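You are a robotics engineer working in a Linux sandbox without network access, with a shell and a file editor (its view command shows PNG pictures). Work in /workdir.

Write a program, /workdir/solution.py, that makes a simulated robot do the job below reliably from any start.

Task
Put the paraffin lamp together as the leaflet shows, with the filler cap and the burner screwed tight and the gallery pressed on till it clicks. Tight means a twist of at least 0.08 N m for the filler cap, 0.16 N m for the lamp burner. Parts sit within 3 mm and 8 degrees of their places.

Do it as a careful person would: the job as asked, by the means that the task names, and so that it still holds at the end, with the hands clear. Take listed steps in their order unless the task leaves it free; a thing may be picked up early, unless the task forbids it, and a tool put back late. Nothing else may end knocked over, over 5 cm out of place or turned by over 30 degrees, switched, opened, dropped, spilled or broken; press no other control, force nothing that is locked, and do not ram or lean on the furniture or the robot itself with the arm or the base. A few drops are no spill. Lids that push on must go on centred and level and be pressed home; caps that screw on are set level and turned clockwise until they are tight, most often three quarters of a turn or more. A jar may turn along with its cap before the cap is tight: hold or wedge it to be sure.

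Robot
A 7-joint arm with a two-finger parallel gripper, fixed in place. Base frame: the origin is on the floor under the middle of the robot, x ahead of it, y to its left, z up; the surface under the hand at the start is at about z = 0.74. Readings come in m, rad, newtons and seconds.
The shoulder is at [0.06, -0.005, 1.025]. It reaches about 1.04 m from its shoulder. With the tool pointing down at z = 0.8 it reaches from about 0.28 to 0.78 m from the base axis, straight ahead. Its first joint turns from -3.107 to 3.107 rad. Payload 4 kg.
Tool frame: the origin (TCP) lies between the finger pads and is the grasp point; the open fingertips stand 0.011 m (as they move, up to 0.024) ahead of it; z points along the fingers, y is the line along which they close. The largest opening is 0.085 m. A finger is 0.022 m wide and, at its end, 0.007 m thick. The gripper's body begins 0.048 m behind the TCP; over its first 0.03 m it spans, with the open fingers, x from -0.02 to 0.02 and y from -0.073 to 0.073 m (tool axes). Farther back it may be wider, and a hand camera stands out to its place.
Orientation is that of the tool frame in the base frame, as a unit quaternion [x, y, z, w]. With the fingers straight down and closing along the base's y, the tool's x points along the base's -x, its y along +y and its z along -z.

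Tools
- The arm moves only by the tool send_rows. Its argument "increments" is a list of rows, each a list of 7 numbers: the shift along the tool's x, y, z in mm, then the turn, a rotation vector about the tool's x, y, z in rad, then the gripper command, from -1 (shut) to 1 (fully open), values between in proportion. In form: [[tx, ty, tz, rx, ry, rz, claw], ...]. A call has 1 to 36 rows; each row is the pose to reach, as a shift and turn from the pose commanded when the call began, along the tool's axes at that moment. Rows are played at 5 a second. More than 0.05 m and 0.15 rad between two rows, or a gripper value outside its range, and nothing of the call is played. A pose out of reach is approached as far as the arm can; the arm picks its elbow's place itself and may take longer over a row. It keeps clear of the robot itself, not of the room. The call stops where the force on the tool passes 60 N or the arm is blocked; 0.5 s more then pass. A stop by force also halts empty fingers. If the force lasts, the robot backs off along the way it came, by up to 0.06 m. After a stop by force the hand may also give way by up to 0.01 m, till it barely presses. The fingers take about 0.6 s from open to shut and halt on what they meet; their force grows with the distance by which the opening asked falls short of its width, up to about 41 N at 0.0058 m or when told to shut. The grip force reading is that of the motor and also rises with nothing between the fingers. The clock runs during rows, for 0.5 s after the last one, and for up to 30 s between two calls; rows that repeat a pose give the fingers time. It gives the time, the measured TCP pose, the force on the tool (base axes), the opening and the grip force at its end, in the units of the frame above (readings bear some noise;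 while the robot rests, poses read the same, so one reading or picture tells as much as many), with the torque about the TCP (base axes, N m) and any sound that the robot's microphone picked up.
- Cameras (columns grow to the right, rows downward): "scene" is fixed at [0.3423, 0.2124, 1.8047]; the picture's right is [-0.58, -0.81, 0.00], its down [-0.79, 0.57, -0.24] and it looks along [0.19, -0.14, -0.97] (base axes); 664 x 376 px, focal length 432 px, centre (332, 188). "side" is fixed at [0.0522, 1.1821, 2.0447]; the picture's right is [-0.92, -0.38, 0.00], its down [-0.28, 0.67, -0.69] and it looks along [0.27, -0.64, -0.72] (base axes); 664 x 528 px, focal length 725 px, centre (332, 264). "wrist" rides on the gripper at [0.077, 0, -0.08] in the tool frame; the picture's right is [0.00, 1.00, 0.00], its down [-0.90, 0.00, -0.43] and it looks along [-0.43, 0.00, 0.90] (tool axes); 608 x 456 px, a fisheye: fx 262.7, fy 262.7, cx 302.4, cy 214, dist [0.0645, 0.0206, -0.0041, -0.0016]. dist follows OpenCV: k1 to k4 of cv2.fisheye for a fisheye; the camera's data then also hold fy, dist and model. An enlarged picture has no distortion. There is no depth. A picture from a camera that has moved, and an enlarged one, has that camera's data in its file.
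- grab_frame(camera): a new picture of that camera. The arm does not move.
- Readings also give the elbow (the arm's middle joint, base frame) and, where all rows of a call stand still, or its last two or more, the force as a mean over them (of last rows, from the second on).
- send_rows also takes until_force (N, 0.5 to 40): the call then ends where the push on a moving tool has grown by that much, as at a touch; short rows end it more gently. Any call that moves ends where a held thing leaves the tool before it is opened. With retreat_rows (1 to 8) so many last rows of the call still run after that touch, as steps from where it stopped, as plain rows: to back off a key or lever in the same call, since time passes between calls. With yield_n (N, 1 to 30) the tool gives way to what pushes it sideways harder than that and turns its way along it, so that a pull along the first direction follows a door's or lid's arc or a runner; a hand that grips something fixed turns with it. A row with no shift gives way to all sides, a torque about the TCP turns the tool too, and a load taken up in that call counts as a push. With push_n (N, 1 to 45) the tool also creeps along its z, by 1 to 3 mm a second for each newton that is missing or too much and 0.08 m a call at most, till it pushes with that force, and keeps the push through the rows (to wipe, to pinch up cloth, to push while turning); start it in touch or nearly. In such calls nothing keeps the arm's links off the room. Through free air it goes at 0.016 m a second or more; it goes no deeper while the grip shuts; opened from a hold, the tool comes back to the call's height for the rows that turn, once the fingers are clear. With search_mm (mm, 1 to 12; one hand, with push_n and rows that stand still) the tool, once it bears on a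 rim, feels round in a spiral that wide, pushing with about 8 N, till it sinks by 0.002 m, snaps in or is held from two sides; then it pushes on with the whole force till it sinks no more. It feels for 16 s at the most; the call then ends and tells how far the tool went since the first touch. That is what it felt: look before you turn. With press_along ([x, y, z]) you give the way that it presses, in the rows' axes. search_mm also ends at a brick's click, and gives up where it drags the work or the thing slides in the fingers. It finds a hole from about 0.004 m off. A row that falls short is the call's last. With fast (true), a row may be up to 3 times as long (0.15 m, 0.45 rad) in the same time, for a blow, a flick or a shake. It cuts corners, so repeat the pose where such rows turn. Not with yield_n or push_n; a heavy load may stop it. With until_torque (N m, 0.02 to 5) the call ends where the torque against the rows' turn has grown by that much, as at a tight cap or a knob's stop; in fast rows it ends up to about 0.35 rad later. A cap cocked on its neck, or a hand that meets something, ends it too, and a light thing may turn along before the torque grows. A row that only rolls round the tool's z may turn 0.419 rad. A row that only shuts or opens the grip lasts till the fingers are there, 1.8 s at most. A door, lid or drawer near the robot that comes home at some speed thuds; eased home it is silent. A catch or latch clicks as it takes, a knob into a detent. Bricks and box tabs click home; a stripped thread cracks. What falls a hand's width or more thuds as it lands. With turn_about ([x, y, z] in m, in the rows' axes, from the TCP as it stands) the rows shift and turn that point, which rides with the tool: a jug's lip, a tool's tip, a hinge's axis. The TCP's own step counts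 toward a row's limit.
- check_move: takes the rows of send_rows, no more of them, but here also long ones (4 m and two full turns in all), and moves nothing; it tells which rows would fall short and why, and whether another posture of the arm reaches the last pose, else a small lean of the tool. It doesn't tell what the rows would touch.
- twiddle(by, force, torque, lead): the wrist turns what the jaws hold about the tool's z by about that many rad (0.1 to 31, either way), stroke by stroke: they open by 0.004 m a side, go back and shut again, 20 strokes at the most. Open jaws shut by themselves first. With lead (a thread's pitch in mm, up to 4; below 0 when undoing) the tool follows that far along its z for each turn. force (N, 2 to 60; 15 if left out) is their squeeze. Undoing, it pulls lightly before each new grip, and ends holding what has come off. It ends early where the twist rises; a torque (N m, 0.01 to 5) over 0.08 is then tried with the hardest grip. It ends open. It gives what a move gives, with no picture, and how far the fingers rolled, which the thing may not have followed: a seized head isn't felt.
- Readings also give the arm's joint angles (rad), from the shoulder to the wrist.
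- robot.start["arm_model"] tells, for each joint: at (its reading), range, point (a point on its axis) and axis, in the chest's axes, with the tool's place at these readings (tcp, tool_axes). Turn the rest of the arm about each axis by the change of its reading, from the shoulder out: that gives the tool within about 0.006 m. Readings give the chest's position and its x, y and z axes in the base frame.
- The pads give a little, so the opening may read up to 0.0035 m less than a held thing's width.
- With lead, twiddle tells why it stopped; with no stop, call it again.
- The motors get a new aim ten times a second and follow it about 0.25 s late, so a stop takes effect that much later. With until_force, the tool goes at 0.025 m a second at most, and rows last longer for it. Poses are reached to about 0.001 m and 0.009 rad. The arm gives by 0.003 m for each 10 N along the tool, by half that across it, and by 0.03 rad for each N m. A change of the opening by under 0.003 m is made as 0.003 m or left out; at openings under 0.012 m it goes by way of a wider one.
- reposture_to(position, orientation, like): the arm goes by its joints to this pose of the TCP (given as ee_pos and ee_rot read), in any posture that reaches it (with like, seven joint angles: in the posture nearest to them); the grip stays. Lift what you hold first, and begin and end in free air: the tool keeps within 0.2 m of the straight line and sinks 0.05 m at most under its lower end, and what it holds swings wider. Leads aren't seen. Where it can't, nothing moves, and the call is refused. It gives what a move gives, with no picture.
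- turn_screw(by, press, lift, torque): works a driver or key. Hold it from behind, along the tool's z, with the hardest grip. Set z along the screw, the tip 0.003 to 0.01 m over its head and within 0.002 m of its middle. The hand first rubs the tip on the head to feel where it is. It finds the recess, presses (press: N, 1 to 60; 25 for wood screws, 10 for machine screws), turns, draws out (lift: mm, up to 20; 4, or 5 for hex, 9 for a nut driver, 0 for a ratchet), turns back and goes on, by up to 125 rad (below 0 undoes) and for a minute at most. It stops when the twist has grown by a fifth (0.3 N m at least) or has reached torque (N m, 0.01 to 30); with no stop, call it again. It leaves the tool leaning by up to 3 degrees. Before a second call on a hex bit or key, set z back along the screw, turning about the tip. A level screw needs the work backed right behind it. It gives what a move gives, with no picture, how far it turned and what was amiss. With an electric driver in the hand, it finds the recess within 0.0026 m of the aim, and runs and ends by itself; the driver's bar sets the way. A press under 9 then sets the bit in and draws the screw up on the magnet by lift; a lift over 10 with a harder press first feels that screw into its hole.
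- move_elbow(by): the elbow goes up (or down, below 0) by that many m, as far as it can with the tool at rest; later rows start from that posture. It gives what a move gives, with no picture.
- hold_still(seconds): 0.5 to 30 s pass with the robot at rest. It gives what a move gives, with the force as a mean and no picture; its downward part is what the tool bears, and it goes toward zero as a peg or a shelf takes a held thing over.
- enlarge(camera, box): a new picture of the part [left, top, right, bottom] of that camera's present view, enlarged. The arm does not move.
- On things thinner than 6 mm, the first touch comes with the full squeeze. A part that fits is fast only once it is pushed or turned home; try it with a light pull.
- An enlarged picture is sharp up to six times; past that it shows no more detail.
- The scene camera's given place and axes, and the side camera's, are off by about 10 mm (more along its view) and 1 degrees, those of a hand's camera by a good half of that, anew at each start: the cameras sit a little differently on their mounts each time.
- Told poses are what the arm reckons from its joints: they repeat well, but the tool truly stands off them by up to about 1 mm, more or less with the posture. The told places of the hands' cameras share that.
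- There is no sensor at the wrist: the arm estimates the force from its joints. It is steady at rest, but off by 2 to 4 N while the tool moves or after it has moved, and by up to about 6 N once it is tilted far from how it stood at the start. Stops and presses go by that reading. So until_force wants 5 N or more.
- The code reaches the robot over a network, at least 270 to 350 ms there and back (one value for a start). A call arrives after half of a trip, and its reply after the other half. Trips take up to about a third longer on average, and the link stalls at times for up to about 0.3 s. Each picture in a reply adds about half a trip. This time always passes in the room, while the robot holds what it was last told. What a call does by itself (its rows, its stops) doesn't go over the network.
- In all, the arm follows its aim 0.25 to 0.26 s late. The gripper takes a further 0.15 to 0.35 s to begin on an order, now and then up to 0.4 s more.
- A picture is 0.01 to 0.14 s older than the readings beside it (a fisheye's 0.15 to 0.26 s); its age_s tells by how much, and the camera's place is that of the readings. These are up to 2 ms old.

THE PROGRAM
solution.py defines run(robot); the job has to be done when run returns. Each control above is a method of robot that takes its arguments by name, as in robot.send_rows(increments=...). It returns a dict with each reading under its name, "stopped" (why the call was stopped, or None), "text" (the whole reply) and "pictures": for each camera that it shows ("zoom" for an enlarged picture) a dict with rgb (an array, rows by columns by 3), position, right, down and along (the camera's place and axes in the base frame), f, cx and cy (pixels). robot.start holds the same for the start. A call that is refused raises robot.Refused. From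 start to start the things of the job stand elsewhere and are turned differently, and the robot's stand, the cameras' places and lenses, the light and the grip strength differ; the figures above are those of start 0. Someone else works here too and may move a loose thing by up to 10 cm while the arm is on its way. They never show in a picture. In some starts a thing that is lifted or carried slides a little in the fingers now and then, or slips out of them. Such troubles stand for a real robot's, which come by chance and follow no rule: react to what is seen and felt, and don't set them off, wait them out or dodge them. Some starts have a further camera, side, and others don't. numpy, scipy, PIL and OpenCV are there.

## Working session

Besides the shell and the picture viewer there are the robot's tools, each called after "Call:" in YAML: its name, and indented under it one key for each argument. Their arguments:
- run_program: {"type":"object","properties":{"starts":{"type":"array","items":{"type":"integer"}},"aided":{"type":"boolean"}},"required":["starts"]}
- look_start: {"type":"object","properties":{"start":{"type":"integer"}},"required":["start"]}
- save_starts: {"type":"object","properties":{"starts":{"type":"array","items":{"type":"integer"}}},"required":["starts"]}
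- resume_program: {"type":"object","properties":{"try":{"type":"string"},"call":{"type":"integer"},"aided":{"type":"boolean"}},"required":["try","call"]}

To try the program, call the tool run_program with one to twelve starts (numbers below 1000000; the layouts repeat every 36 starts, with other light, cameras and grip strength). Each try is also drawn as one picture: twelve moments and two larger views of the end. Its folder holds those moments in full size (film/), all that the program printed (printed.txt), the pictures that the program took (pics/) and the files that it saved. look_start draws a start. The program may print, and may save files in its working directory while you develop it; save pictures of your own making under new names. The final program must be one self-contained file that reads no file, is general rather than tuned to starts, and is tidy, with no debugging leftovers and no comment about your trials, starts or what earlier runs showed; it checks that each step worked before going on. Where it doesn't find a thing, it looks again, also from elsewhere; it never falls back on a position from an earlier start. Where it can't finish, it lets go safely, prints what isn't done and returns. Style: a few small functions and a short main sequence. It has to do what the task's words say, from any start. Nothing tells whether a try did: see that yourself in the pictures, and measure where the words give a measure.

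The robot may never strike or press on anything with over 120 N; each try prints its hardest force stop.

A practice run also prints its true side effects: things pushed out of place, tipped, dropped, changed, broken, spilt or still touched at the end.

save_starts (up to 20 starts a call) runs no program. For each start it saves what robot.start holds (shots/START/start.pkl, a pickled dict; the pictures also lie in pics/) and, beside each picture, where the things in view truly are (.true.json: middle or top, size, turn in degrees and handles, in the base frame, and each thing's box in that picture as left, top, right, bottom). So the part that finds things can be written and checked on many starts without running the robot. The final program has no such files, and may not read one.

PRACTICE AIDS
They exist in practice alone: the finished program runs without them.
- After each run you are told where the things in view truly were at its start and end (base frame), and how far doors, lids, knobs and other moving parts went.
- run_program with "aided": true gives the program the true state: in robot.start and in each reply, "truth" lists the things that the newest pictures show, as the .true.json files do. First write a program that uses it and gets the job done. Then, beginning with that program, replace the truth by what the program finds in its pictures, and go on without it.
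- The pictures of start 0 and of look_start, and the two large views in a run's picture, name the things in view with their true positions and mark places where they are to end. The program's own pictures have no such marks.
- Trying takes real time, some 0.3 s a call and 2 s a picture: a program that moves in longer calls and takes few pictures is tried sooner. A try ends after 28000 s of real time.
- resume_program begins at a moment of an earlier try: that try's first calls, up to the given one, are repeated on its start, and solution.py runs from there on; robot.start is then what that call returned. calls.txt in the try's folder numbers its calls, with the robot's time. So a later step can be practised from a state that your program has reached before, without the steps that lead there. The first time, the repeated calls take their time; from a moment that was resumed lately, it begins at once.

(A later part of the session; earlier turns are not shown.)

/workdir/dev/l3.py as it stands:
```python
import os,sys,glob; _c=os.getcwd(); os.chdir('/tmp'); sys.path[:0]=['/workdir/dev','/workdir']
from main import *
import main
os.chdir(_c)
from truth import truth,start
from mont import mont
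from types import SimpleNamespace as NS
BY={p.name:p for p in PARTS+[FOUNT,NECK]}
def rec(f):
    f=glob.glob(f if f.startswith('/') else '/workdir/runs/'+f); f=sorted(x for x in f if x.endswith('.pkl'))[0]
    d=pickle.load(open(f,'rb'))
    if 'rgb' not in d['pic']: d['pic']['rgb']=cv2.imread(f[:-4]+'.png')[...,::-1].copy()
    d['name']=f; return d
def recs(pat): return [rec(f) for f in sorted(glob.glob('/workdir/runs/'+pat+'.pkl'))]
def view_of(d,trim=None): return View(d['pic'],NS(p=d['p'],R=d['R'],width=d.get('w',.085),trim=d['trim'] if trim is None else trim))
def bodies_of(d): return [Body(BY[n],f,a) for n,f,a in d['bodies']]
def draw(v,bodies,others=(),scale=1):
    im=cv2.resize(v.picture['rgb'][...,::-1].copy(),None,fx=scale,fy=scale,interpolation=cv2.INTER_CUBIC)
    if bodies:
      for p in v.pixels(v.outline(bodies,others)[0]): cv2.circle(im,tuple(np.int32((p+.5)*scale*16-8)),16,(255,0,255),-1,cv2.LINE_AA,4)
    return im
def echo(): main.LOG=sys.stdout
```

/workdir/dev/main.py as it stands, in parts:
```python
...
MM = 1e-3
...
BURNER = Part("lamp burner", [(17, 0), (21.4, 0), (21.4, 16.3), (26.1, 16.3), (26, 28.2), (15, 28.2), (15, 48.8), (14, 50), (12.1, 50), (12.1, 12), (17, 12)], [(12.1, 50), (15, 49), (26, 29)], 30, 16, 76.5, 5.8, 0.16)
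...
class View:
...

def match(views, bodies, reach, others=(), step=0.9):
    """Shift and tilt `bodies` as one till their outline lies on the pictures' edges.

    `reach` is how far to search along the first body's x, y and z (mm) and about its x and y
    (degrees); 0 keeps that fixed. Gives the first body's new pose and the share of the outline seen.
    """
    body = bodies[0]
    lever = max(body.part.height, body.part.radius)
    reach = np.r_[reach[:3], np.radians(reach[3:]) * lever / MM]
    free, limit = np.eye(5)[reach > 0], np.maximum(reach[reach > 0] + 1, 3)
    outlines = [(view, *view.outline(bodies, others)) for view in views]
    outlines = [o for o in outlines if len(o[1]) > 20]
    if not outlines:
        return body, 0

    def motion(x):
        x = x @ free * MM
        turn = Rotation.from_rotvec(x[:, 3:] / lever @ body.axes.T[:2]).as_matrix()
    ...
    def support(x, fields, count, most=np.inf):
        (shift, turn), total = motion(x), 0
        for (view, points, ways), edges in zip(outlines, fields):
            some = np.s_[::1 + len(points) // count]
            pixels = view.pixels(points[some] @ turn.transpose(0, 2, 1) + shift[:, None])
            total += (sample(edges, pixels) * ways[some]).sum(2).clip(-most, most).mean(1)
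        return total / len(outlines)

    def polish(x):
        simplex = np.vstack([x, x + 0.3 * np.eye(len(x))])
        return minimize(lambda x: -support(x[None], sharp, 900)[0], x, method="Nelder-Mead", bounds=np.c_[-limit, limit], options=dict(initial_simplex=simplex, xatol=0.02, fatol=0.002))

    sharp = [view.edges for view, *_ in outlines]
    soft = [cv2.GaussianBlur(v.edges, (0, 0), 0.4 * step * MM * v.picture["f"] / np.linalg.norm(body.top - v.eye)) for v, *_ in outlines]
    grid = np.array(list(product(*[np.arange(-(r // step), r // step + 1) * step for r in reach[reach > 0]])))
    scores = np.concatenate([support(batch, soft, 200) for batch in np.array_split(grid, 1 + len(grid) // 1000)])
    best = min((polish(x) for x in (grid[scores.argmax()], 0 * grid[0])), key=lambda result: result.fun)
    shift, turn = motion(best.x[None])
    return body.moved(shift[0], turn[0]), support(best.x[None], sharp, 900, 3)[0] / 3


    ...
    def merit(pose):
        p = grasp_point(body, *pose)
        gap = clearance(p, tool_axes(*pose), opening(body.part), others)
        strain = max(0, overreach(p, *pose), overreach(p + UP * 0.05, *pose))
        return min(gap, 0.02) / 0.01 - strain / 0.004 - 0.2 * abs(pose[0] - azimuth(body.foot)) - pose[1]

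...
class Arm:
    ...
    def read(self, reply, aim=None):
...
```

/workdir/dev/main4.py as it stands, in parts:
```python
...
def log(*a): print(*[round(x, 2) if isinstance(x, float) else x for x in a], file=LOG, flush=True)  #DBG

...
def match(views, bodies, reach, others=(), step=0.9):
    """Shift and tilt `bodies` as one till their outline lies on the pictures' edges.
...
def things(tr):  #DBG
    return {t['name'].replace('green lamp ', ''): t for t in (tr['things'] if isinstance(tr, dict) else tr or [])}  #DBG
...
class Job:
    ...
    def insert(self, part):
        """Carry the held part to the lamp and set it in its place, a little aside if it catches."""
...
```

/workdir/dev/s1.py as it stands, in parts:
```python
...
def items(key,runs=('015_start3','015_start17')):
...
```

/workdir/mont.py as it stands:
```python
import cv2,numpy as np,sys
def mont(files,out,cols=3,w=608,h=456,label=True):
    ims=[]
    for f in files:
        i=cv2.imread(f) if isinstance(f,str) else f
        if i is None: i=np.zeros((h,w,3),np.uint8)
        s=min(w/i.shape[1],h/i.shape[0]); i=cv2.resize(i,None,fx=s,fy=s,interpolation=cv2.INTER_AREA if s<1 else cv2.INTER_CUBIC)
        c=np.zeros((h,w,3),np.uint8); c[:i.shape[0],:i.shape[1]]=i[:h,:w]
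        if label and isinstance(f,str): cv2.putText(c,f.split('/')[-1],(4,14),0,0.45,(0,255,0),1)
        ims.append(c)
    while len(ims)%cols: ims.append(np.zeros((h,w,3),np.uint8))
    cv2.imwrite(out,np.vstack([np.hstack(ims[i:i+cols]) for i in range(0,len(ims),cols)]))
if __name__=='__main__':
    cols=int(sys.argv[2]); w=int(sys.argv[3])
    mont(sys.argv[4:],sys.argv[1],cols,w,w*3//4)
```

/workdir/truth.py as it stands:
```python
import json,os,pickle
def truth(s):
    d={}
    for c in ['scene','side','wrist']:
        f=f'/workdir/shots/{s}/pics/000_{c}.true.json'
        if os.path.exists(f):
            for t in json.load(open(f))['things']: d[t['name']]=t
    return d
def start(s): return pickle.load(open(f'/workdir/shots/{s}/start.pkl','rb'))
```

Call:
run_program:
  starts: [131,132,133,134,136,137,138,140,108,113,114,115]
  aided: true

```text
start 131: the program ran to its end; ended at 887 s after 426 calls; force stops 0; side effects: none; picture: runs/028_start131/film.png
truly, at the start (base frame, m): green lamp fount middle [0.61, -0.16, 0.804], turned -90.0 degrees; wick sleeve middle [0.57, 0.03, 0.771], turned -90.0 degrees; flame spreader middle [0.65, 0.025, 0.765], turned -90.0 degrees; shade ring middle [0.599, -0.392, 0.749], turned -86.0 degrees; glass chimney middle [0.49, -0.466, 0.805], turned -2.0 degrees; white lamp shade middle [0.72, -0.478, 0.787], turned -86.0 degrees; smoke cap middle [0.73, 0.03, 0.759], turned -90.0 degrees; filler cap middle [0.445, 0.1, 0.747], turned 150.0 degrees; lamp burner middle [0.65, 0.145, 0.769], turned -90.0 degrees; chimney gallery middle [0.73, 0.145, 0.754], turned 0.0 degrees
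truly, at the end (base frame, m): green lamp fount middle [0.612, -0.161, 0.804], turned -95.0 degrees; wick sleeve middle [0.613, -0.162, 0.843], turned -112.0 degrees; flame spreader middle [0.612, -0.161, 0.869], turned -109.0 degrees; shade ring middle [0.613, -0.161, 0.85], turned -67.0 degrees; glass chimney middle [0.613, -0.161, 0.927], turned 29.0 degrees; white lamp shade middle [0.613, -0.161, 0.891], turned -67.0 degrees; smoke cap middle [0.612, -0.161, 0.998], turned -109.0 degrees; filler cap middle [0.575, -0.192, 0.824], turned 144.0 degrees; lamp burner middle [0.609, -0.166, 0.842], turned 58.0 degrees; chimney gallery middle [0.612, -0.161, 0.867], turned -30.0 degrees; blue lamp tray middle [0.65, 0.085, 0.752], turned -90.0 degrees
The lamp is assembled.

start 132: the program ran to its end; ended at 816 s after 391 calls; force stops 0; side effects: none; picture: runs/028_start132/film.png
truly, at the start (base frame, m): green lamp fount middle [0.614, 0.002, 0.804], turned 152.0 degrees; wick sleeve middle [0.73, -0.18, 0.771], turned 90.0 degrees; flame spreader middle [0.65, -0.175, 0.765], turned 90.0 degrees; shade ring middle [0.708, 0.207, 0.749], turned 90.0 degrees; glass chimney middle [0.751, 0.416, 0.805], turned 132.0 degrees; white lamp shade middle [0.592, 0.301, 0.787], turned 90.0 degrees; smoke cap middle [0.57, -0.18, 0.759], turned 90.0 degrees; filler cap middle [0.809, -0.245, 0.747], turned -157.0 degrees; lamp burner middle [0.65, -0.296, 0.769], turned 90.0 degrees; chimney gallery middle [0.57, -0.295, 0.754], turned 180.0 degrees; lamp leaflet middle [0.384, -0.009, 0.873], turned 94.0 degrees
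truly, at the end (base frame, m): green lamp fount middle [0.613, 0.002, 0.804], turned 150.0 degrees; wick sleeve middle [0.613, 0.003, 0.843], turned 114.0 degrees; flame spreader middle [0.613, 0.002, 0.869], turned 106.0 degrees; shade ring middle [0.613, 0.002, 0.851], turned 73.0 degrees; glass chimney middle [0.613, 0.002, 0.927], turned 102.0 degrees; white lamp shade middle [0.614, 0.001, 0.891], turned 61.0 degrees; smoke cap middle [0.612, 0.001, 0.998], turned 110.0 degrees; filler cap middle [0.601, 0.049, 0.824], turned 179.0 degrees; lamp burner middle [0.61, 0.007, 0.842], turned -57.0 degrees; chimney gallery middle [0.613, 0.002, 0.867], turned -149.0 degrees; lamp leaflet middle [0.384, -0.009, 0.873], turned 94.0 degrees; blue lamp tray middle [0.65, -0.235, 0.752], turned 90.0 degrees
truly, parts that move: barrel pump handle turns from 0 (shut) to 40 (open) degrees: -0 at the start, -0 to -0 on the way, -0 at the end
The lamp is assembled.

start 133: the program ran to its end; ended at 886 s after 442 calls; force stops 0; side effects: none; picture: runs/028_start133/film.png
truly, at the start (base frame, m): green lamp fount middle [0.69, 0.01, 0.804], turned 90.0 degrees; wick sleeve middle [0.73, -0.18, 0.771], turned 90.0 degrees; flame spreader middle [0.65, -0.175, 0.765], turned 90.0 degrees; shade ring middle [0.708, 0.207, 0.749], turned 90.0 degrees; glass chimney middle [0.809, 0.286, 0.805], turned 179.0 degrees; white lamp shade middle [0.592, 0.301, 0.787], turned 90.0 degrees; smoke cap middle [0.57, -0.18, 0.759], turned 90.0 degrees; filler cap middle [0.759, -0.322, 0.751], turned 79.0 degrees; lamp burner middle [0.65, -0.296, 0.769], turned 90.0 degrees; chimney gallery middle [0.57, -0.295, 0.754], turned 180.0 degrees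; lamp leaflet middle [0.391, -0.066, 0.873], turned 92.0 degrees
truly, at the end (base frame, m): green lamp fount middle [0.688, 0.012, 0.804], turned 86.0 degrees; wick sleeve middle [0.689, 0.012, 0.843], turned 116.0 degrees; flame spreader middle [0.689, 0.012, 0.869], turned 107.0 degrees; shade ring middle [0.689, 0.012, 0.85], turned 85.0 degrees; glass chimney middle [0.689, 0.012, 0.927], turned 159.0 degrees; white lamp shade middle [0.689, 0.011, 0.891], turned 61.0 degrees; smoke cap middle [0.689, 0.012, 0.998], turned 110.0 degrees; filler cap middle [0.724, 0.044, 0.825], turned 128.0 degrees; lamp burner middle [0.686, 0.017, 0.842], turned -62.0 degrees; chimney gallery middle [0.688, 0.012, 0.867], turned -149.0 degrees; lamp leaflet middle [0.391, -0.066, 0.873], turned 92.0 degrees; blue lamp tray middle [0.65, -0.235, 0.752], turned 90.0 degrees; red lamp tray middle [0.65, 0.255, 0.745], turned 90.0 degrees
truly, parts that move: barrel pump handle turns from 0 (shut) to 40 (open) degrees: -0 at the start, -0 to -0 on the way, -0 at the end
The lamp is assembled.

start 134: the program ran to its end; ended at 491 s after 235 calls; force stops 0; side effects: none; picture: runs/028_start134/film.png
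truly, at the start (base frame, m): green lamp fount middle [0.632, -0.106, 0.804], turned -106.0 degrees; wick sleeve middle [0.54, 0.086, 0.771], turned -88.0 degrees; flame spreader middle [0.62, 0.085, 0.765], turned -88.0 degrees; shade ring middle [0.542, -0.307, 0.749], turned -90.0 degrees; glass chimney middle [0.475, -0.516, 0.805], turned 108.0 degrees; white lamp shade middle [0.658, -0.401, 0.787], turned -90.0 degrees; smoke cap middle [0.699, 0.093, 0.759], turned -88.0 degrees; filler cap middle [0.403, 0.145, 0.747], turned -134.0 degrees; lamp burner middle [0.615, 0.205, 0.769], turned -88.0 degrees; chimney gallery middle [0.695, 0.208, 0.754], turned 2.0 degrees; red lamp tray middle [0.6, -0.355, 0.745], turned -90.0 degrees
truly, at the end (base frame, m): green lamp fount middle [0.632, -0.106, 0.804], turned -106.0 degrees; wick sleeve middle [0.54, 0.086, 0.771], turned -88.0 degrees; flame spreader middle [0.62, 0.085, 0.765], turned -88.0 degrees; shade ring middle [0.542, -0.307, 0.749], turned -90.0 degrees; glass chimney middle [0.475, -0.516, 0.805], turned 108.0 degrees; white lamp shade middle [0.658, -0.401, 0.787], turned -90.0 degrees; smoke cap middle [0.699, 0.093, 0.759], turned -88.0 degrees; filler cap middle [0.403, 0.145, 0.747], turned -134.0 degrees; lamp burner middle [0.615, 0.205, 0.769], turned -88.0 degrees; chimney gallery middle [0.695, 0.208, 0.754], turned 2.0 degrees; blue lamp tray middle [0.617, 0.145, 0.752], turned -88.0 degrees
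Not done: filler cap, wick sleeve, lamp burner, flame spreader, shade ring, chimney gallery, glass chimney, white lamp shade, smoke cap

start 136: the program ran to its end; ended at 847 s after 392 calls; force stops 0; side effects: none; picture: runs/028_start136/film.png
truly, at the start (base frame, m): green lamp fount middle [0.61, -0.16, 0.804], turned -90.0 degrees; wick sleeve middle [0.592, 0.048, 0.771], turned -90.0 degrees; flame spreader middle [0.672, 0.044, 0.765], turned -90.0 degrees; shade ring middle [0.594, -0.394, 0.749], turned -86.0 degrees; glass chimney middle [0.495, -0.475, 0.805], turned 61.0 degrees; white lamp shade middle [0.717, -0.479, 0.787], turned -86.0 degrees; smoke cap middle [0.752, 0.049, 0.759], turned -90.0 degrees; filler cap middle [0.495, 0.141, 0.747], turned 24.0 degrees; lamp burner middle [0.672, 0.164, 0.769], turned -90.0 degrees; chimney gallery middle [0.752, 0.164, 0.754], turned 0.0 degrees; blue lamp tray middle [0.672, 0.104, 0.752], turned -90.0 degrees
truly, at the end (base frame, m): green lamp fount middle [0.61, -0.161, 0.804], turned -92.0 degrees; wick sleeve middle [0.611, -0.161, 0.843], turned -113.0 degrees; flame spreader middle [0.611, -0.161, 0.869], turned -110.0 degrees; shade ring middle [0.611, -0.161, 0.85], turned -66.0 degrees; glass chimney middle [0.611, -0.16, 0.927], turned 92.0 degrees; white lamp shade middle [0.611, -0.162, 0.891], turned -66.0 degrees; smoke cap middle [0.611, -0.16, 0.998], turned -110.0 degrees; filler cap middle [0.576, -0.194, 0.824], turned 7.0 degrees; lamp burner middle [0.608, -0.165, 0.842], turned 57.0 degrees; chimney gallery middle [0.61, -0.161, 0.867], turned -31.0 degrees
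The lamp is assembled.

start 137: the program ran to its end; ended at 809 s after 393 calls; force stops 0; side effects: none; picture: runs/028_start137/film.png
truly, at the start (base frame, m): green lamp fount middle [0.61, -0.16, 0.804], turned -90.0 degrees; wick sleeve middle [0.57, 0.03, 0.771], turned -90.0 degrees; flame spreader middle [0.65, 0.025, 0.765], turned -90.0 degrees; shade ring middle [0.592, -0.357, 0.749], turned -90.0 degrees; glass chimney middle [0.459, -0.541, 0.805], turned 31.0 degrees; white lamp shade middle [0.708, -0.451, 0.787], turned -90.0 degrees; smoke cap middle [0.73, 0.03, 0.759], turned -90.0 degrees; filler cap middle [0.463, 0.199, 0.747], turned -151.0 degrees; lamp burner middle [0.65, 0.145, 0.769], turned -90.0 degrees; chimney gallery middle [0.73, 0.145, 0.754], turned 0.0 degrees; blue lamp tray middle [0.65, 0.085, 0.752], turned -90.0 degrees
truly, at the end (base frame, m): green lamp fount middle [0.61, -0.161, 0.804], turned -90.0 degrees; wick sleeve middle [0.61, -0.161, 0.843], turned -110.0 degrees; flame spreader middle [0.611, -0.16, 0.869], turned -109.0 degrees; shade ring middle [0.611, -0.161, 0.851], turned -73.0 degrees; glass chimney middle [0.61, -0.161, 0.927], turned 68.0 degrees; white lamp shade middle [0.612, -0.161, 0.891], turned -71.0 degrees; smoke cap middle [0.609, -0.16, 0.998], turned -109.0 degrees; filler cap middle [0.576, -0.194, 0.824], turned -175.0 degrees; lamp burner middle [0.608, -0.165, 0.842], turned 64.0 degrees; chimney gallery middle [0.61, -0.161, 0.867], turned -30.0 degrees; blue lamp tray middle [0.65, 0.085, 0.752], turned -90.0 degrees
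The lamp is assembled.

start 138: the program ran to its end; ended at 829 s after 391 calls; force stops 0; side effects: none; picture: runs/028_start138/film.png
truly, at the start (base frame, m): green lamp fount middle [0.69, 0.06, 0.804], turned 90.0 degrees; wick sleeve middle [0.73, -0.13, 0.771], turned 90.0 degrees; flame spreader middle [0.65, -0.125, 0.765], turned 90.0 degrees; shade ring middle [0.708, 0.257, 0.749], turned 90.0 degrees; glass chimney middle [0.809, 0.422, 0.805], turned -23.0 degrees; white lamp shade middle [0.592, 0.351, 0.787], turned 90.0 degrees; smoke cap middle [0.57, -0.13, 0.759], turned 90.0 degrees; filler cap middle [0.804, -0.335, 0.747], turned -143.0 degrees; lamp burner middle [0.65, -0.246, 0.769], turned 90.0 degrees; chimney gallery middle [0.57, -0.245, 0.754], turned 180.0 degrees; lamp leaflet middle [0.385, 0.03, 0.873], turned 92.0 degrees; red lamp tray middle [0.65, 0.305, 0.745], turned 90.0 degrees
truly, at the end (base frame, m): green lamp fount middle [0.689, 0.061, 0.804], turned 87.0 degrees; wick sleeve middle [0.689, 0.061, 0.843], turned 107.0 degrees; flame spreader middle [0.689, 0.062, 0.869], turned 107.0 degrees; shade ring middle [0.689, 0.062, 0.851], turned 74.0 degrees; glass chimney middle [0.689, 0.061, 0.927], turned -47.0 degrees; white lamp shade middle [0.689, 0.062, 0.891], turned 62.0 degrees; smoke cap middle [0.689, 0.06, 0.998], turned 109.0 degrees; filler cap middle [0.725, 0.094, 0.825], turned -88.0 degrees; lamp burner middle [0.686, 0.065, 0.842], turned -48.0 degrees; chimney gallery middle [0.689, 0.061, 0.867], turned -149.0 degrees; lamp leaflet middle [0.385, 0.03, 0.873], turned 92.0 degrees; blue lamp tray middle [0.65, -0.185, 0.752], turned 90.0 degrees; red lamp tray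 middle [0.65, 0.305, 0.745], turned 90.0 degrees
The lamp is assembled.

start 140: the program ran to its end; ended at 926 s after 452 calls; force stops 0; side effects: none; picture: runs/028_start140/film.png
truly, at the start (base frame, m): green lamp fount middle [0.56, -0.11, 0.804], turned -90.0 degrees; wick sleeve middle [0.524, 0.102, 0.771], turned -93.0 degrees; flame spreader middle [0.603, 0.092, 0.765], turned -93.0 degrees; shade ring middle [0.543, -0.324, 0.749], turned -90.0 degrees; glass chimney middle [0.447, -0.479, 0.805], turned 36.0 degrees; white lamp shade middle [0.659, -0.417, 0.787], turned -90.0 degrees; smoke cap middle [0.684, 0.092, 0.759], turned -93.0 degrees; filler cap middle [0.545, 0.167, 0.751], turned -80.0 degrees; lamp burner middle [0.611, 0.212, 0.769], turned -93.0 degrees; chimney gallery middle [0.69, 0.207, 0.754], turned -3.0 degrees; red lamp tray middle [0.601, -0.371, 0.745], turned -90.0 degrees
truly, at the end (base frame, m): green lamp fount middle [0.561, -0.11, 0.804], turned -92.0 degrees; wick sleeve middle [0.561, -0.11, 0.843], turned -124.0 degrees; flame spreader middle [0.561, -0.11, 0.869], turned -114.0 degrees; shade ring middle [0.561, -0.11, 0.851], turned -66.0 degrees; glass chimney middle [0.56, -0.11, 0.927], turned 75.0 degrees; white lamp shade middle [0.562, -0.111, 0.891], turned -67.0 degrees; smoke cap middle [0.56, -0.11, 0.998], turned -114.0 degrees; filler cap middle [0.526, -0.144, 0.825], turned -105.0 degrees; lamp burner middle [0.559, -0.115, 0.842], turned 65.0 degrees; chimney gallery middle [0.561, -0.11, 0.867], turned -34.0 degrees
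The lamp is assembled.

start 108: the program ran to its end; ended at 898 s after 426 calls; force stops 0; side effects: none; picture: runs/028_start108/film.png
truly, at the start (base frame, m): green lamp fount middle [0.634, 0.116, 0.804], turned 79.0 degrees; wick sleeve middle [0.528, 0.292, 0.771], turned -92.0 degrees; flame spreader middle [0.608, 0.284, 0.765], turned -92.0 degrees; shade ring middle [0.542, -0.107, 0.749], turned -90.0 degrees; glass chimney middle [0.534, -0.318, 0.805], turned 160.0 degrees; white lamp shade middle [0.658, -0.201, 0.787], turned -90.0 degrees; smoke cap middle [0.688, 0.286, 0.759], turned -92.0 degrees; filler cap middle [0.407, 0.448, 0.747], turned -57.0 degrees; lamp burner middle [0.613, 0.404, 0.769], turned -92.0 degrees; chimney gallery middle [0.693, 0.401, 0.754], turned -2.0 degrees; red lamp tray middle [0.6, -0.155, 0.745], turned -90.0 degrees
truly, at the end (base frame, m): green lamp fount middle [0.633, 0.115, 0.804], turned 78.0 degrees; wick sleeve middle [0.632, 0.115, 0.843], turned -101.0 degrees; flame spreader middle [0.633, 0.115, 0.869], turned -109.0 degrees; shade ring middle [0.547, 0.099, 0.787], turned -66.0 degrees; glass chimney middle [0.534, -0.318, 0.805], turned 160.0 degrees; white lamp shade middle [0.658, -0.201, 0.787], turned -90.0 degrees; smoke cap middle [0.688, 0.286, 0.759], turned -92.0 degrees; filler cap middle [0.673, 0.142, 0.824], turned -99.0 degrees; lamp burner middle [0.63, 0.111, 0.842], turned 57.0 degrees; chimney gallery middle [0.693, 0.401, 0.754], turned -2.0 degrees; blue lamp tray middle [0.611, 0.344, 0.752], turned -92.0 degrees; lamp leaflet middle [0.865, 0.128, 0.873], turned -93.0 degrees
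Not done: shade ring, chimney gallery, glass chimney, white lamp shade, smoke cap

start 113: the program ran to its end; ended at 847 s after 390 calls; force stops 0; side effects: none; picture: runs/028_start113/film.png
truly, at the start (base frame, m): green lamp fount middle [0.685, -0.06, 0.804], turned 154.0 degrees; wick sleeve middle [0.581, 0.132, 0.771], turned -90.0 degrees; flame spreader middle [0.661, 0.128, 0.765], turned -90.0 degrees; shade ring middle [0.6, -0.28, 0.749], turned -88.0 degrees; glass chimney middle [0.597, -0.387, 0.809], turned 105.0 degrees; white lamp shade middle [0.719, -0.37, 0.787], turned -88.0 degrees; smoke cap middle [0.741, 0.133, 0.759], turned -90.0 degrees; filler cap middle [0.475, 0.299, 0.747], turned 31.0 degrees; lamp burner middle [0.661, 0.248, 0.769], turned -90.0 degrees; chimney gallery middle [0.741, 0.248, 0.754], turned 0.0 degrees; blue lamp tray middle [0.661, 0.188, 0.752], turned -90.0 degrees
truly, at the end (base frame, m): green lamp fount middle [0.684, -0.06, 0.804], turned 154.0 degrees; wick sleeve middle [0.685, -0.059, 0.843], turned -110.0 degrees; flame spreader middle [0.685, -0.059, 0.869], turned -107.0 degrees; shade ring middle [0.685, -0.06, 0.851], turned -67.0 degrees; glass chimney middle [0.685, -0.06, 0.927], turned 135.0 degrees; white lamp shade middle [0.686, -0.06, 0.891], turned -65.0 degrees; smoke cap middle [0.685, -0.06, 0.998], turned -106.0 degrees; filler cap middle [0.669, -0.014, 0.825], turned -40.0 degrees; lamp burner middle [0.682, -0.065, 0.842], turned 67.0 degrees; chimney gallery middle [0.684, -0.06, 0.867], turned -22.0 degrees; lamp leaflet middle [0.925, 0.013, 0.873], turned -87.0 degrees; blue lamp tray middle [0.661, 0.188, 0.752], turned -90.0 degrees
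The lamp is assembled.

start 114: the program ran to its end; ended at 842 s after 391 calls; force stops 0; side effects: none; picture: runs/028_start114/film.png
truly, at the start (base frame, m): green lamp fount middle [0.69, 0.11, 0.804], turned 90.0 degrees; wick sleeve middle [0.725, -0.109, 0.771], turned 89.0 degrees; flame spreader middle [0.645, -0.103, 0.765], turned 89.0 degrees; shade ring middle [0.708, 0.3, 0.749], turned 99.0 degrees; glass chimney middle [0.804, 0.455, 0.805], turned 77.0 degrees; white lamp shade middle [0.579, 0.375, 0.787], turned 99.0 degrees; smoke cap middle [0.565, -0.107, 0.759], turned 89.0 degrees; filler cap middle [0.851, -0.264, 0.747], turned -160.0 degrees; lamp burner middle [0.643, -0.223, 0.769], turned 89.0 degrees; chimney gallery middle [0.563, -0.222, 0.754], turned 179.0 degrees; lamp leaflet middle [0.376, 0.1, 0.873], turned 93.0 degrees; red lamp tray middle [0.643, 0.339, 0.745], turned 99.0 degrees
truly, at the end (base frame, m): green lamp fount middle [0.69, 0.111, 0.804], turned 90.0 degrees; wick sleeve middle [0.691, 0.111, 0.843], turned 109.0 degrees; flame spreader middle [0.691, 0.111, 0.869], turned 109.0 degrees; shade ring middle [0.691, 0.11, 0.851], turned 84.0 degrees; glass chimney middle [0.69, 0.111, 0.927], turned 55.0 degrees; white lamp shade middle [0.692, 0.11, 0.891], turned 73.0 degrees; smoke cap middle [0.69, 0.111, 0.998], turned 111.0 degrees; filler cap middle [0.725, 0.144, 0.824], turned -106.0 degrees; lamp burner middle [0.687, 0.115, 0.842], turned -52.0 degrees; chimney gallery middle [0.69, 0.111, 0.867], turned -147.0 degrees; lamp leaflet middle [0.376, 0.1, 0.873], turned 93.0 degrees; red lamp tray middle [0.643, 0.339, 0.745], turned 99.0 degrees; blue lamp tray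 middle [0.644, -0.163, 0.752], turned 89.0 degrees
The lamp is assembled.

start 115: the program ran to its end; ended at 915 s after 442 calls; force stops 0; side effects: none; picture: runs/028_start115/film.png
truly, at the start (base frame, m): green lamp fount middle [0.608, 0.051, 0.804], turned -109.0 degrees; wick sleeve middle [0.711, -0.135, 0.771], turned 92.0 degrees; flame spreader middle [0.631, -0.132, 0.765], turned 92.0 degrees; shade ring middle [0.703, 0.26, 0.749], turned 75.0 degrees; glass chimney middle [0.796, 0.47, 0.805], turned 58.0 degrees; white lamp shade middle [0.614, 0.38, 0.787], turned 75.0 degrees; smoke cap middle [0.552, -0.139, 0.759], turned 92.0 degrees; filler cap middle [0.846, -0.308, 0.747], turned -87.0 degrees; lamp burner middle [0.635, -0.252, 0.769], turned 92.0 degrees; chimney gallery middle [0.555, -0.254, 0.754], turned -178.0 degrees; lamp leaflet middle [0.372, 0.048, 0.873], turned 92.0 degrees; red lamp tray middle [0.659, 0.321, 0.745], turned 75.0 degrees
truly, at the end (base frame, m): green lamp fount middle [0.609, 0.051, 0.804], turned -112.0 degrees; wick sleeve middle [0.609, 0.051, 0.843], turned 118.0 degrees; flame spreader middle [0.609, 0.051, 0.869], turned 109.0 degrees; shade ring middle [0.609, 0.051, 0.85], turned 58.0 degrees; glass chimney middle [0.609, 0.051, 0.927], turned 31.0 degrees; white lamp shade middle [0.61, 0.05, 0.891], turned 46.0 degrees; smoke cap middle [0.609, 0.051, 0.998], turned 113.0 degrees; filler cap middle [0.565, 0.032, 0.824], turned -94.0 degrees; lamp burner middle [0.606, 0.055, 0.842], turned -61.0 degrees; chimney gallery middle [0.609, 0.051, 0.867], turned -146.0 degrees; lamp leaflet middle [0.372, 0.048, 0.873], turned 92.0 degrees; blue lamp tray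 middle [0.633, -0.192, 0.752], turned 92.0 degrees
The lamp is assembled.
```

```bash
cd /workdir; N=7 python3 dev/sumlog.py '028*' | cut -c1-190; grep -E "spot filler|over|hover" runs/028_start134/log.txt | cut -c1-150
```

```text
028_start108 END 897.5 112.04  chimney gallery, glass chimney, white lamp shade, smoke cap over=0.22(ring) hover=0.73(cap) slides cap:4 sleev:10 sleev:3 burne:3
  [ sleeve] hold top [ 1.31 -0.19 16.34] d [1.31 0.23 9.84] tilt [ 1.21 -0.04 0.01] 0.87 w 20.7 | true [0.584, 0.105, 0.896] foot 0.869 yaw -100.0 tilt 0
  [ burner] move [634.2 115.7 907.4] [0.2 0.01] err [-0.9 -1. -5.1] q [ 0.18 0.77 -0.03 1.18 0.02 1.19 -0.01] w 44.4 
  [de ring] move [538.36 96.39 927.87] [0.2 0. ] w 0.0 stopped in row 6: the held thing left the tool; the commanded pose
  [de ring] LOST 0.0 | true [0.547, 0.099, 0.787] foot 0.728 yaw -66.0 tilt 51
  [de ring] over [693.03 400.24 739.7 ] 0.26 | true [0.547, 0.099, 0.787] foot 0.728 yaw -66.0 tilt 51
  [de ring] over [681.57 280.89 743.63] 0.22 | true [0.547, 0.099, 0.787] foot 0.728 yaw -66.0 tilt 51
  [de ring] over [693.15 400.58 737.53] 0.26 | true [0.547, 0.099, 0.787] foot 0.728 yaw -66.0 tilt 51
028_start113 END 847.0 51.47 The lamp is assembled. hold=0.65(chimn) last=0.67(chimn) slides
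028_start114 END 841.6 50.41 The lamp is assembled. over=0.68(chimn) last=0.7(chimn) slides
028_start115 END 914.9 63.15 The lamp is assembled. hold=0.63(cap) hover=0.66(chimn) slides cap:3 cap:5
  [ler cap] roll 13.21 he twist at the wrist rose to the torque asked for
  [de ring] move [702. 259.97 807.02] [0.38 0.1 ] w 31.3 stopped in row 1: the held thing left the tool; the commanded po
  [de ring] move [702.4 260.4 928.48] [0.38 0.1 ] w 0.0 stopped in row 1: the held thing left the tool; the commanded pos
  [de ring] LOST 0.0 | true [0.704, 0.261, 0.749] foot 0.744 yaw 74.0 tilt 0
028_start131 END 887.3 76.26 The lamp is assembled. over=0.41(cap) last=0.62(chimn) slides
  [ler cap] over [ 823.78 -216.99 744.5 ] 0.41 | true [0.445, 0.1, 0.747] foot 0.74 yaw 150.0 tilt 0
028_start132 END 816.2 50.9 The lamp is assembled. hover=0.69(cap) over=0.71(chimn) slides
028_start133 END 885.9 55.65 The lamp is assembled. last=0.42(cap) hover=0.55(cap) slides cap:2
  [ler cap] last [ 759.15 -322.38 746.16] 0.42 y -0.04 | true [0.759, -0.322, 0.751] foot 0.744 yaw 79.0 tilt 0
  [ sleeve] lamp [-1.55 1.98 0. ] 0.84 | true [0.688, 0.012, 0.804] foot 0.74 yaw 86.0 tilt 0
  [p shade] move [584.84 296.71 874.58] [0.51 0.8 ] w 46.5 stopped in row 1: the held thing left the tool; the commanded 
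  [p shade] move [ 585.2 296.4 1099.17] [0.51 0.8 ] w 0.0 stopped in row 1: the held thing left the tool; the commanded p
  [p shade] LOST 0.0 | true [0.589, 0.305, 0.787] foot 0.744 yaw 90.0 tilt 0
028_start134 END 490.9 141.87  chimney gallery, glass chimney, white lamp shade, smoke cap hover=0.05(cap) over=0.27(cap) slides
  [ler cap] over [ 783.02 -275.18 744.36] 0.42 | true [0.403, 0.145, 0.747] foot 0.74 yaw -134.0 tilt 0
  [ler cap] pose -0.2 0.0 gap 2.41
  [ler cap] over [ 489.71 -254.31 741.77] 0.37 | true [0.403, 0.145, 0.747] foot 0.74 yaw -134.0 tilt 0
  [ler cap] over [ 934.44 -207.1 743.05] 0.27 | true [0.403, 0.145, 0.747] foot 0.74 yaw -134.0 tilt 0
  [ler cap] over [ 881.01 -267.57 745.73] 0.44 | true [0.403, 0.145, 0.747] foot 0.74 yaw -134.0 tilt 0
  [ler cap] hover [ 881.76 -269.17 747.6 ] 0.05
  [ler cap] over [734.04 47.06 741.63] 0.41 | true [0.403, 0.145, 0.747] foot 0.74 yaw -134.0 tilt 0
028_start136 END 847.0 51.58 The lamp is assembled. last=0.63(chimn) hold=0.64(chimn) slides galle:6
  [p shade] hold top [-1.82 0.13 13.14] d [-0.12 -0.12 0.33] tilt [ 3.19 -1.52 3.58] 0.96 w 55.7 | true [0.611, -0.162, 0.891] foot 0.848 yaw -66.0 tilt 0
028_start137 END 808.9 51.79 The lamp is assembled. hover=0.66(chimn) last=0.67(chimn) slides
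028_start138 END 828.4 51.03 The lamp is assembled. hold=0.71(cap) hover=0.75(cap) slides
  [p shade] sits [ 0.72 0.22 -1.71] top [ 0.46 -0.04 -1.71] tilt 0.25 0.99 | true [0.689, 0.062, 0.891] foot 0.848 yaw 62.0 tilt 0 | true [0.689, 0.061, 0.804] foot 0.74 yaw 87.0 ti
028_start140 END 925.5 67.58 The lamp is assembled. hold=0.62(chimn) last=0.64(chimn) slides sprea:5 sprea:3 sprea:3 cap:5
  [preader] BLOCKED
  [preader] hold top [-2.65 0.36 20.22] d [-0.98 0.06 1.05] tilt [ 6.15 -0.84 0.43] 0.68 w 19.4 | true [0.562, -0.11, 0.87] foot 0.851 yaw -114.0 tilt 3
  [de ring] move [ 542.78 -324.6 805.88] [-0.59 0. ] w 23.2 stopped in row 1: the held thing left the tool; the commanded
  [de ring] move [ 543.2 -324.8 928.37] [-0.59 -0. ] w 0.0 stopped in row 1: the held thing left the tool; the commanded 
  [de ring] LOST 0.0 | true [0.543, -0.322, 0.749] foot 0.744 yaw -88.0 tilt 0
  spot filler cap [ 796.4  -272.8   746.66] [0.97 0.85 0.68 0.59]
  over [ 783.02 -275.18  744.36] 0.42 | true [0.403, 0.145, 0.747] foot 0.74 yaw -134.0 tilt 0
  spot filler cap [ 494.28 -257.87  738.73] [0.67 0.86 0.82 0.8 ]
  over [ 489.71 -254.31  741.77] 0.37 | true [0.403, 0.145, 0.747] foot 0.74 yaw -134.0 tilt 0
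  spot filler cap [ 921.57 -202.46  740.13] [0.76 0.59 0.82 0.61]
  over [ 934.44 -207.1   743.05] 0.27 | true [0.403, 0.145, 0.747] foot 0.74 yaw -134.0 tilt 0
  spot filler cap [ 888.99 -268.29  746.66] [0.92 0.76 0.5  0.79]
  over [ 881.01 -267.57  745.73] 0.44 | true [0.403, 0.145, 0.747] foot 0.74 yaw -134.0 tilt 0
  hover [ 881.76 -269.17  747.6 ] 0.05
  spot filler cap [729.42  54.27 738.73] [0.79 0.66 0.72 0.82]
  over [734.04  47.06 741.63] 0.41 | true [0.403, 0.145, 0.747] foot 0.74 yaw -134.0 tilt 0
  spot filler cap [721.8  249.   741.82] [0.74 0.59 0.76 0.57]
  over [725.45 251.53 739.1 ] 0.41 | true [0.403, 0.145, 0.747] foot 0.74 yaw -134.0 tilt 0
```

```bash
cd /workdir && cat > dev/slides.py <<'EOF'
import sys,re,glob,numpy as np
def nums(s): return [float(x) for x in re.findall(r'-?\d+\.?\d*(?:e-?\d+)?',s)]
for run in sorted(sum([glob.glob('/workdir/runs/'+a) for a in sys.argv[1:]],[])):
    out=[]; ff=0; part=''; st=''
    for l in open(run+'/log.txt'):
        k=l.split()[0]; h=l.split('|')[0]
        if k=='==': part=''.join(w[:3] for w in l.split()[1:-2][-2:])
        if k=='jaws' and l.split()[1]=='0.0': ff=max(ff,nums(l)[2]); st='a'
        if k=='LOWER': st='b'
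        if k=='hold':
            n=nums(h[h.index('top'):])
            if np.linalg.norm(n[3:6])>1.5: out.append(f'{part}.{st}({n[3]:.1f},{n[5]:.1f})')
            st='c'
        if k=='LOST': out.append(f'{part}.LOST')
    if out: print(run.split('/')[-1].replace('start',''),f'F{ff:.0f}',*out)
EOF
python3 dev/slides.py '016*' '02[5-8]*'; awk '/== shade ring/{f=1} f' runs/028_start108/log.txt | sed -n 9,15p | sed -E 's/ +/ /g; s/ (rot|q) \[[^]]*\]//g' | cut -c1-170
```

```text
016_1 F26 flaspr.b(-1.9,3.0) chigal.LOST
016_2 F25 lambur.a(-1.5,5.7) lamsha.LOST
016_4 F33 wicsle.LOST sharin.a(-0.0,2.7)
016_5 F29 glachi.LOST glachi.LOST glachi.a(-2.1,6.5) smocap.a(-0.5,3.7)
025_1 F26 glachi.b(2.4,-2.3)
025_34 F40 filcap.a(-1.5,1.7) flaspr.a(-1.9,2.9)
025_8 F34 flaspr.a(-2.0,3.3) smocap.a(-0.0,4.1)
026_81 F36 wicsle.a(-3.3,2.1) wicsle.b(1.1,-1.3)
026_82 F30 sharin.a(-0.8,3.5) glachi.LOST lamsha.b(1.3,-0.9)
026_86 F42 smocap.a(0.4,2.5)
026_88 F29 filcap.a(1.9,-2.8) glachi.a(-0.5,2.6)
026_93 F33 filcap.a(1.7,-2.7) wicsle.a(-1.6,-0.3)
027_2 F25 filcap.a(-3.6,4.7) filcap.b(2.6,-4.1) lambur.a(-1.5,1.7) flaspr.a(-3.3,7.5) flaspr.b(1.2,-2.2) flaspr.c(1.4,-2.4)
027_4 F33 filcap.a(-0.6,3.6) wicsle.a(-0.8,-1.9) flaspr.b(-1.1,1.7) flaspr.b(-2.0,3.2) sharin.LOST
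028_108 F32 filcap.a(0.8,-4.4) wicsle.a(1.3,9.8) wicsle.b(-1.4,2.1) lambur.a(0.1,2.5) sharin.LOST
028_115 F41 filcap.a(0.2,-2.8) filcap.b(-1.4,5.1) sharin.LOST
028_133 F40 filcap.a(-1.3,1.9) lamsha.LOST
028_136 F37 chigal.b(-3.3,5.2)
028_140 F34 flaspr.a(-2.8,4.1) flaspr.b(1.9,-2.7) flaspr.c(-1.1,3.3) sharin.LOST smocap.a(-0.5,5.2)
 hover [ 542.68 -107.05 743.16] 0.91
 move [ 542.68 -107.05 769.82] [-0.22 0. ] err [ 0.32 0.15 -0.12] F [-0.8, -0.5, 0.9] w 57.7 {'until_force': 10}
 last [ 542.65 -107.21 743.16] 0.88 y 0.23 | true [0.542, -0.107, 0.749] foot 0.744 yaw -90.0 tilt 0
 jaws 0.0 42.9 31.7 [-1.7, -0.6, 1.1]
 move [ 542.73 -107.05 804.84] [-0.22 0. ] err [-0.83 0.25 0.76] F [0.4, -2.5, -0.4] w 42.9 
 move [ 542.64 -107.02 927.87] [-0.22 0. ] err [-0.94 0.32 -0.27] F [0.5, -0.7, 0.8] w 42.9 
 move [538.36 96.39 927.87] [0.2 0. ] err [-0.36 0.51 -0.17] F [0.7, 0.4, 1.7] w 0.0 stopped in row 6: the held thing left the tool; the commanded pose is now the measure
```

```bash
cd /workdir && cat > dev/t6.py <<'EOF'
import sys; sys.path.insert(0,'/workdir/dev')
from l3 import *
import subprocess
cv2.setNumThreads(1)
fs=[]
for pat in ('028_start140/*check_hold_flame*','027_start2/*check_hold_flame*','028_start115/*check_hold_filler*'):
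    for i,d in enumerate(recs(pat)[:2]):
        v=view_of(d); b=bodies_of(d)[0]; t=things(d['truth'])[b.part.name]
        m,s=match([v],[b],(7,.1,10,.1,12),step=1.1); c=lambda b:(b.foot+b.top)/2
        print(pat[:12],i,'prior',(c(b)-t['centre'])*1e3,'fit',(c(m)-t['centre'])*1e3,round(s,2),'tilt',t['tilt'],np.degrees(np.arccos(m.axes[2,2])).round(1))
        f=f'/tmp/{pat[4:12]}_{i}.png'; cv2.imwrite(f,draw(v,[m])); fs.append(f)
subprocess.run(['python3','/workdir/mont.py','/workdir/v/g.png','3','450']+fs)
EOF
python3 dev/t6.py
```

```text
028_start140 0 prior [-0.35 -0.74  0.12] fit [-0.24 -1.24 -0.19] 0.81 tilt 1 1.1
028_start140 1 prior [-2.51 -0.85 -3.37] fit [-1.6  -1.02 -0.39] 0.79 tilt 4 3.2
027_start2/* 0 prior [-1.07 -0.16  1.23] fit [-3.64  0.79 -6.44] 0.8 tilt 1 2.1
027_start2/* 1 prior [-4.    0.36 -6.37] fit [-2.8   0.04 -4.21] 0.64 tilt 2 0.5
028_start115 0 prior [-0.29 -0.04 -0.29] fit [-0.37  0.4  -0.68] 0.89 tilt 0 0.8
028_start115 1 prior [-1.32 -0.37  2.61] fit [-0.81  0.39 -1.43] 0.8 tilt 0 4.6[ WARN:0@0.037] global loadsave.cpp:275 findDecoder imread_('/tmp/start2/*_0.png'): can't open/read file: check file path/integrity
[ WARN:0@0.038] global loadsave.cpp:275 findDecoder imread_('/tmp/start2/*_1.png'): can't open/read file: check file path/integrity
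```

View /workdir/v/g.png

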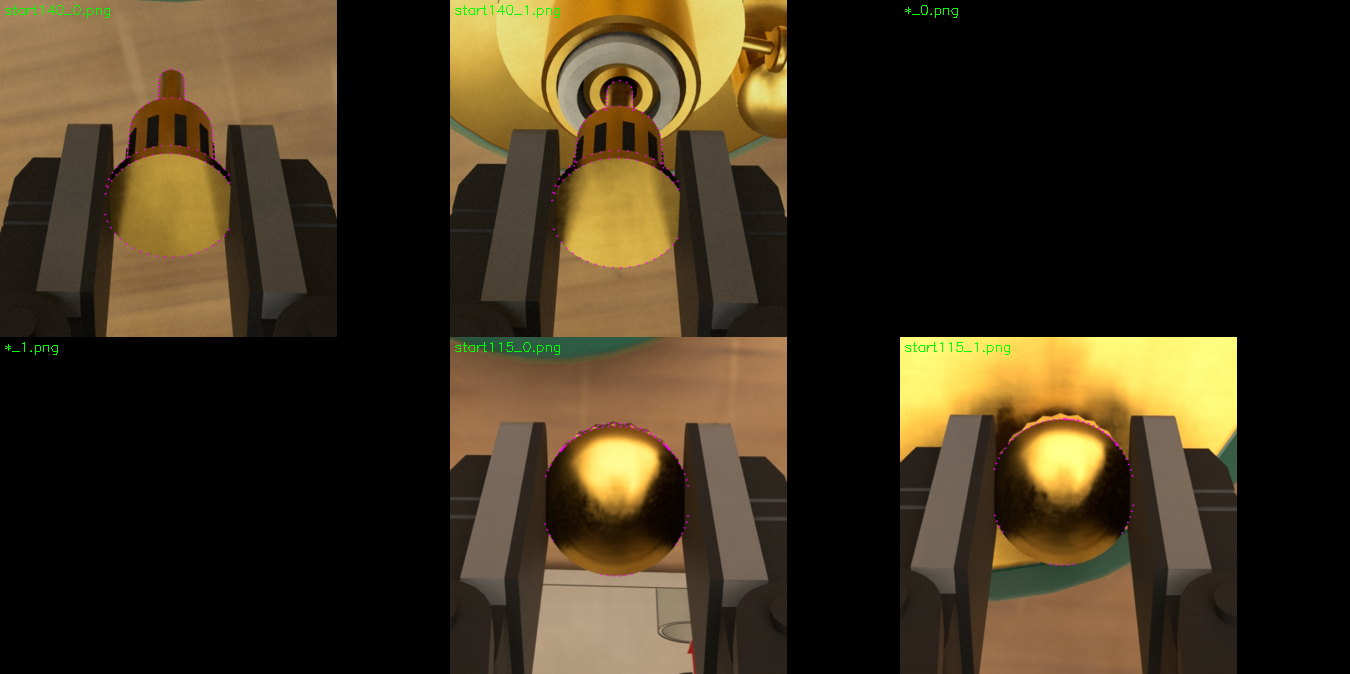

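```bash
cd /workdir && python3 - <<'EOF'
s=open('dev/main.py').read()
def rep(a,b,n=1):
    global s
    assert s.count(a)==n,(a,s.count(a)); s=s.replace(a,b)
rep("def match(views, bodies, reach, others=(), step=0.9):","def match(views, bodies, reach, others=(), step=0.9, play=np.inf):")
rep('''    (degrees); 0 keeps that fixed. Gives the first body's new pose and the share of the outline seen.
''','''    (degrees); 0 keeps that fixed. A change as large as `play` (same units) halves a pose's merit.
    Gives the first body's new pose and the share of the outline seen.
''')
rep('''    reach = np.r_[reach[:3], np.radians(reach[3:]) * lever / MM]
''','''    scale = np.r_[1, 1, 1, [np.radians(lever / MM)] * 2]
    reach, play = reach * scale, play * scale
''')
rep("        return total / len(outlines)\n","        return total / len(outlines)\n\n    def merit(x, fields, count):\n        return support(x, fields, count) / (1 + ((x @ free / play) ** 2).sum(1))\n")
rep("-support(x[None], sharp, 900)[0]","-merit(x[None], sharp, 900)[0]")
rep("[support(batch, soft, 200) for","[merit(batch, soft, 200) for")
open('dev/main.py','w').write(s)
EOF
cat > dev/t6.py <<'EOF'
import sys; sys.path.insert(0,'/workdir/dev')
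from l3 import *
from multiprocessing import Pool
from collections import defaultdict
cv2.setNumThreads(1)
fs=[]
for run in sorted(glob.glob('/workdir/runs/02[5-8]*')):
    allf=sorted(glob.glob(run+'/*.pkl'))
    fs+=[b for a,b in zip(allf,allf[1:]) if '_pick_' in a and 'check_hold' in b]
CFG=[((7,.1,10,.1,12),np.inf),((4,.1,10,.1,10),(5,5,40,10,10)),((4,.1,10,.1,10),(3.5,3.5,30,7,7)),((4,.1,10,.1,10),(2.5,2.5,25,5,5))]
def one(f):
    d=rec(f); v=view_of(d); b=bodies_of(d)[0]; t=things(d['truth']).get(b.part.name)
    if not t or d['w']<.01: return None
    out=[]
    for reach,play in CFG:
        m,s=match([v],[b],reach,step=1.1,play=np.array(play)); e=((m.foot+m.top)/2-t['centre'])*1e3
        out.append((0 if b.part is BURNER else np.hypot(*e[:2]),abs(e[2]),abs(np.degrees(np.arccos(min(1,m.axes[2,2])))-t['tilt'])))
    return b.part.name,out,f
with Pool(2) as p: R=[r for r in p.map(one,fs) if r]
D=defaultdict(list)
for n,o,f in R: D[n].append(o)
for n,o in D.items():
    o=np.array(o); print(f'{n:17s}',len(o),' | '.join('%.1f/%.1f %.1f/%.1f %.1f/%.1f'%tuple(np.c_[o[:,k].mean(0),o[:,k].max(0)].ravel()) for k in range(len(CFG))))
EOF
echo "xy z tilt (mean/max)"; time OMP_NUM_THREADS=1 python3 dev/t6.py
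```

```text
xy z tilt (mean/max)
filler cap        28 0.8/2.4 0.6/2.1 1.3/11.6 | 0.8/1.7 0.6/1.3 1.2/10.7 | 0.8/2.3 0.7/1.6 1.2/11.2 | 0.8/2.2 0.8/4.3 1.1/11.8
wick sleeve       28 0.9/2.1 0.5/1.2 0.3/0.8 | 0.8/1.5 0.4/1.3 0.4/1.0 | 0.8/1.5 0.5/1.8 0.4/1.0 | 0.8/1.5 0.6/1.7 0.4/0.9
lamp burner       28 0.0/0.0 0.3/1.1 0.5/2.6 | 0.0/0.0 0.3/0.9 0.8/10.2 | 0.0/0.0 0.3/0.9 0.8/11.4 | 0.0/0.0 0.4/1.0 0.8/11.8
flame spreader    28 1.1/3.7 0.9/6.4 0.3/1.1 | 0.9/2.3 0.7/2.8 0.3/1.0 | 0.9/2.3 0.6/2.7 0.3/1.0 | 0.9/2.4 0.6/2.8 0.3/0.9
shade ring        27 0.8/1.9 0.3/1.0 0.4/0.8 | 0.8/1.8 0.3/1.2 0.4/0.7 | 0.8/1.8 0.3/0.8 0.4/1.7 | 0.8/1.8 0.3/0.8 0.4/1.7
chimney gallery   27 0.7/1.7 0.4/0.9 0.2/0.5 | 0.8/1.7 0.4/0.9 0.2/0.5 | 0.8/1.7 0.4/0.9 0.2/0.5 | 0.8/1.7 0.4/0.9 0.3/0.6
glass chimney     27 0.8/3.0 0.4/1.0 0.4/1.0 | 0.8/2.2 0.4/1.0 0.4/1.6 | 0.8/2.2 0.4/1.0 0.4/1.6 | 0.8/2.6 0.4/1.0 0.3/0.6
white lamp shade  27 0.7/1.5 0.6/1.4 0.3/0.7 | 0.7/1.5 0.6/1.4 0.3/0.6 | 0.7/1.5 0.6/1.4 0.3/0.6 | 0.7/1.4 0.6/1.4 0.3/0.6
smoke cap         27 0.8/1.6 0.4/1.0 0.7/1.1 | 0.8/1.6 0.4/1.0 0.6/1.0 | 0.8/1.6 0.4/1.0 0.6/1.0 | 0.8/1.6 0.4/0.9 0.5/0.9
real	1m1.704s
user	1m55.570s
sys	0m3.012s
```

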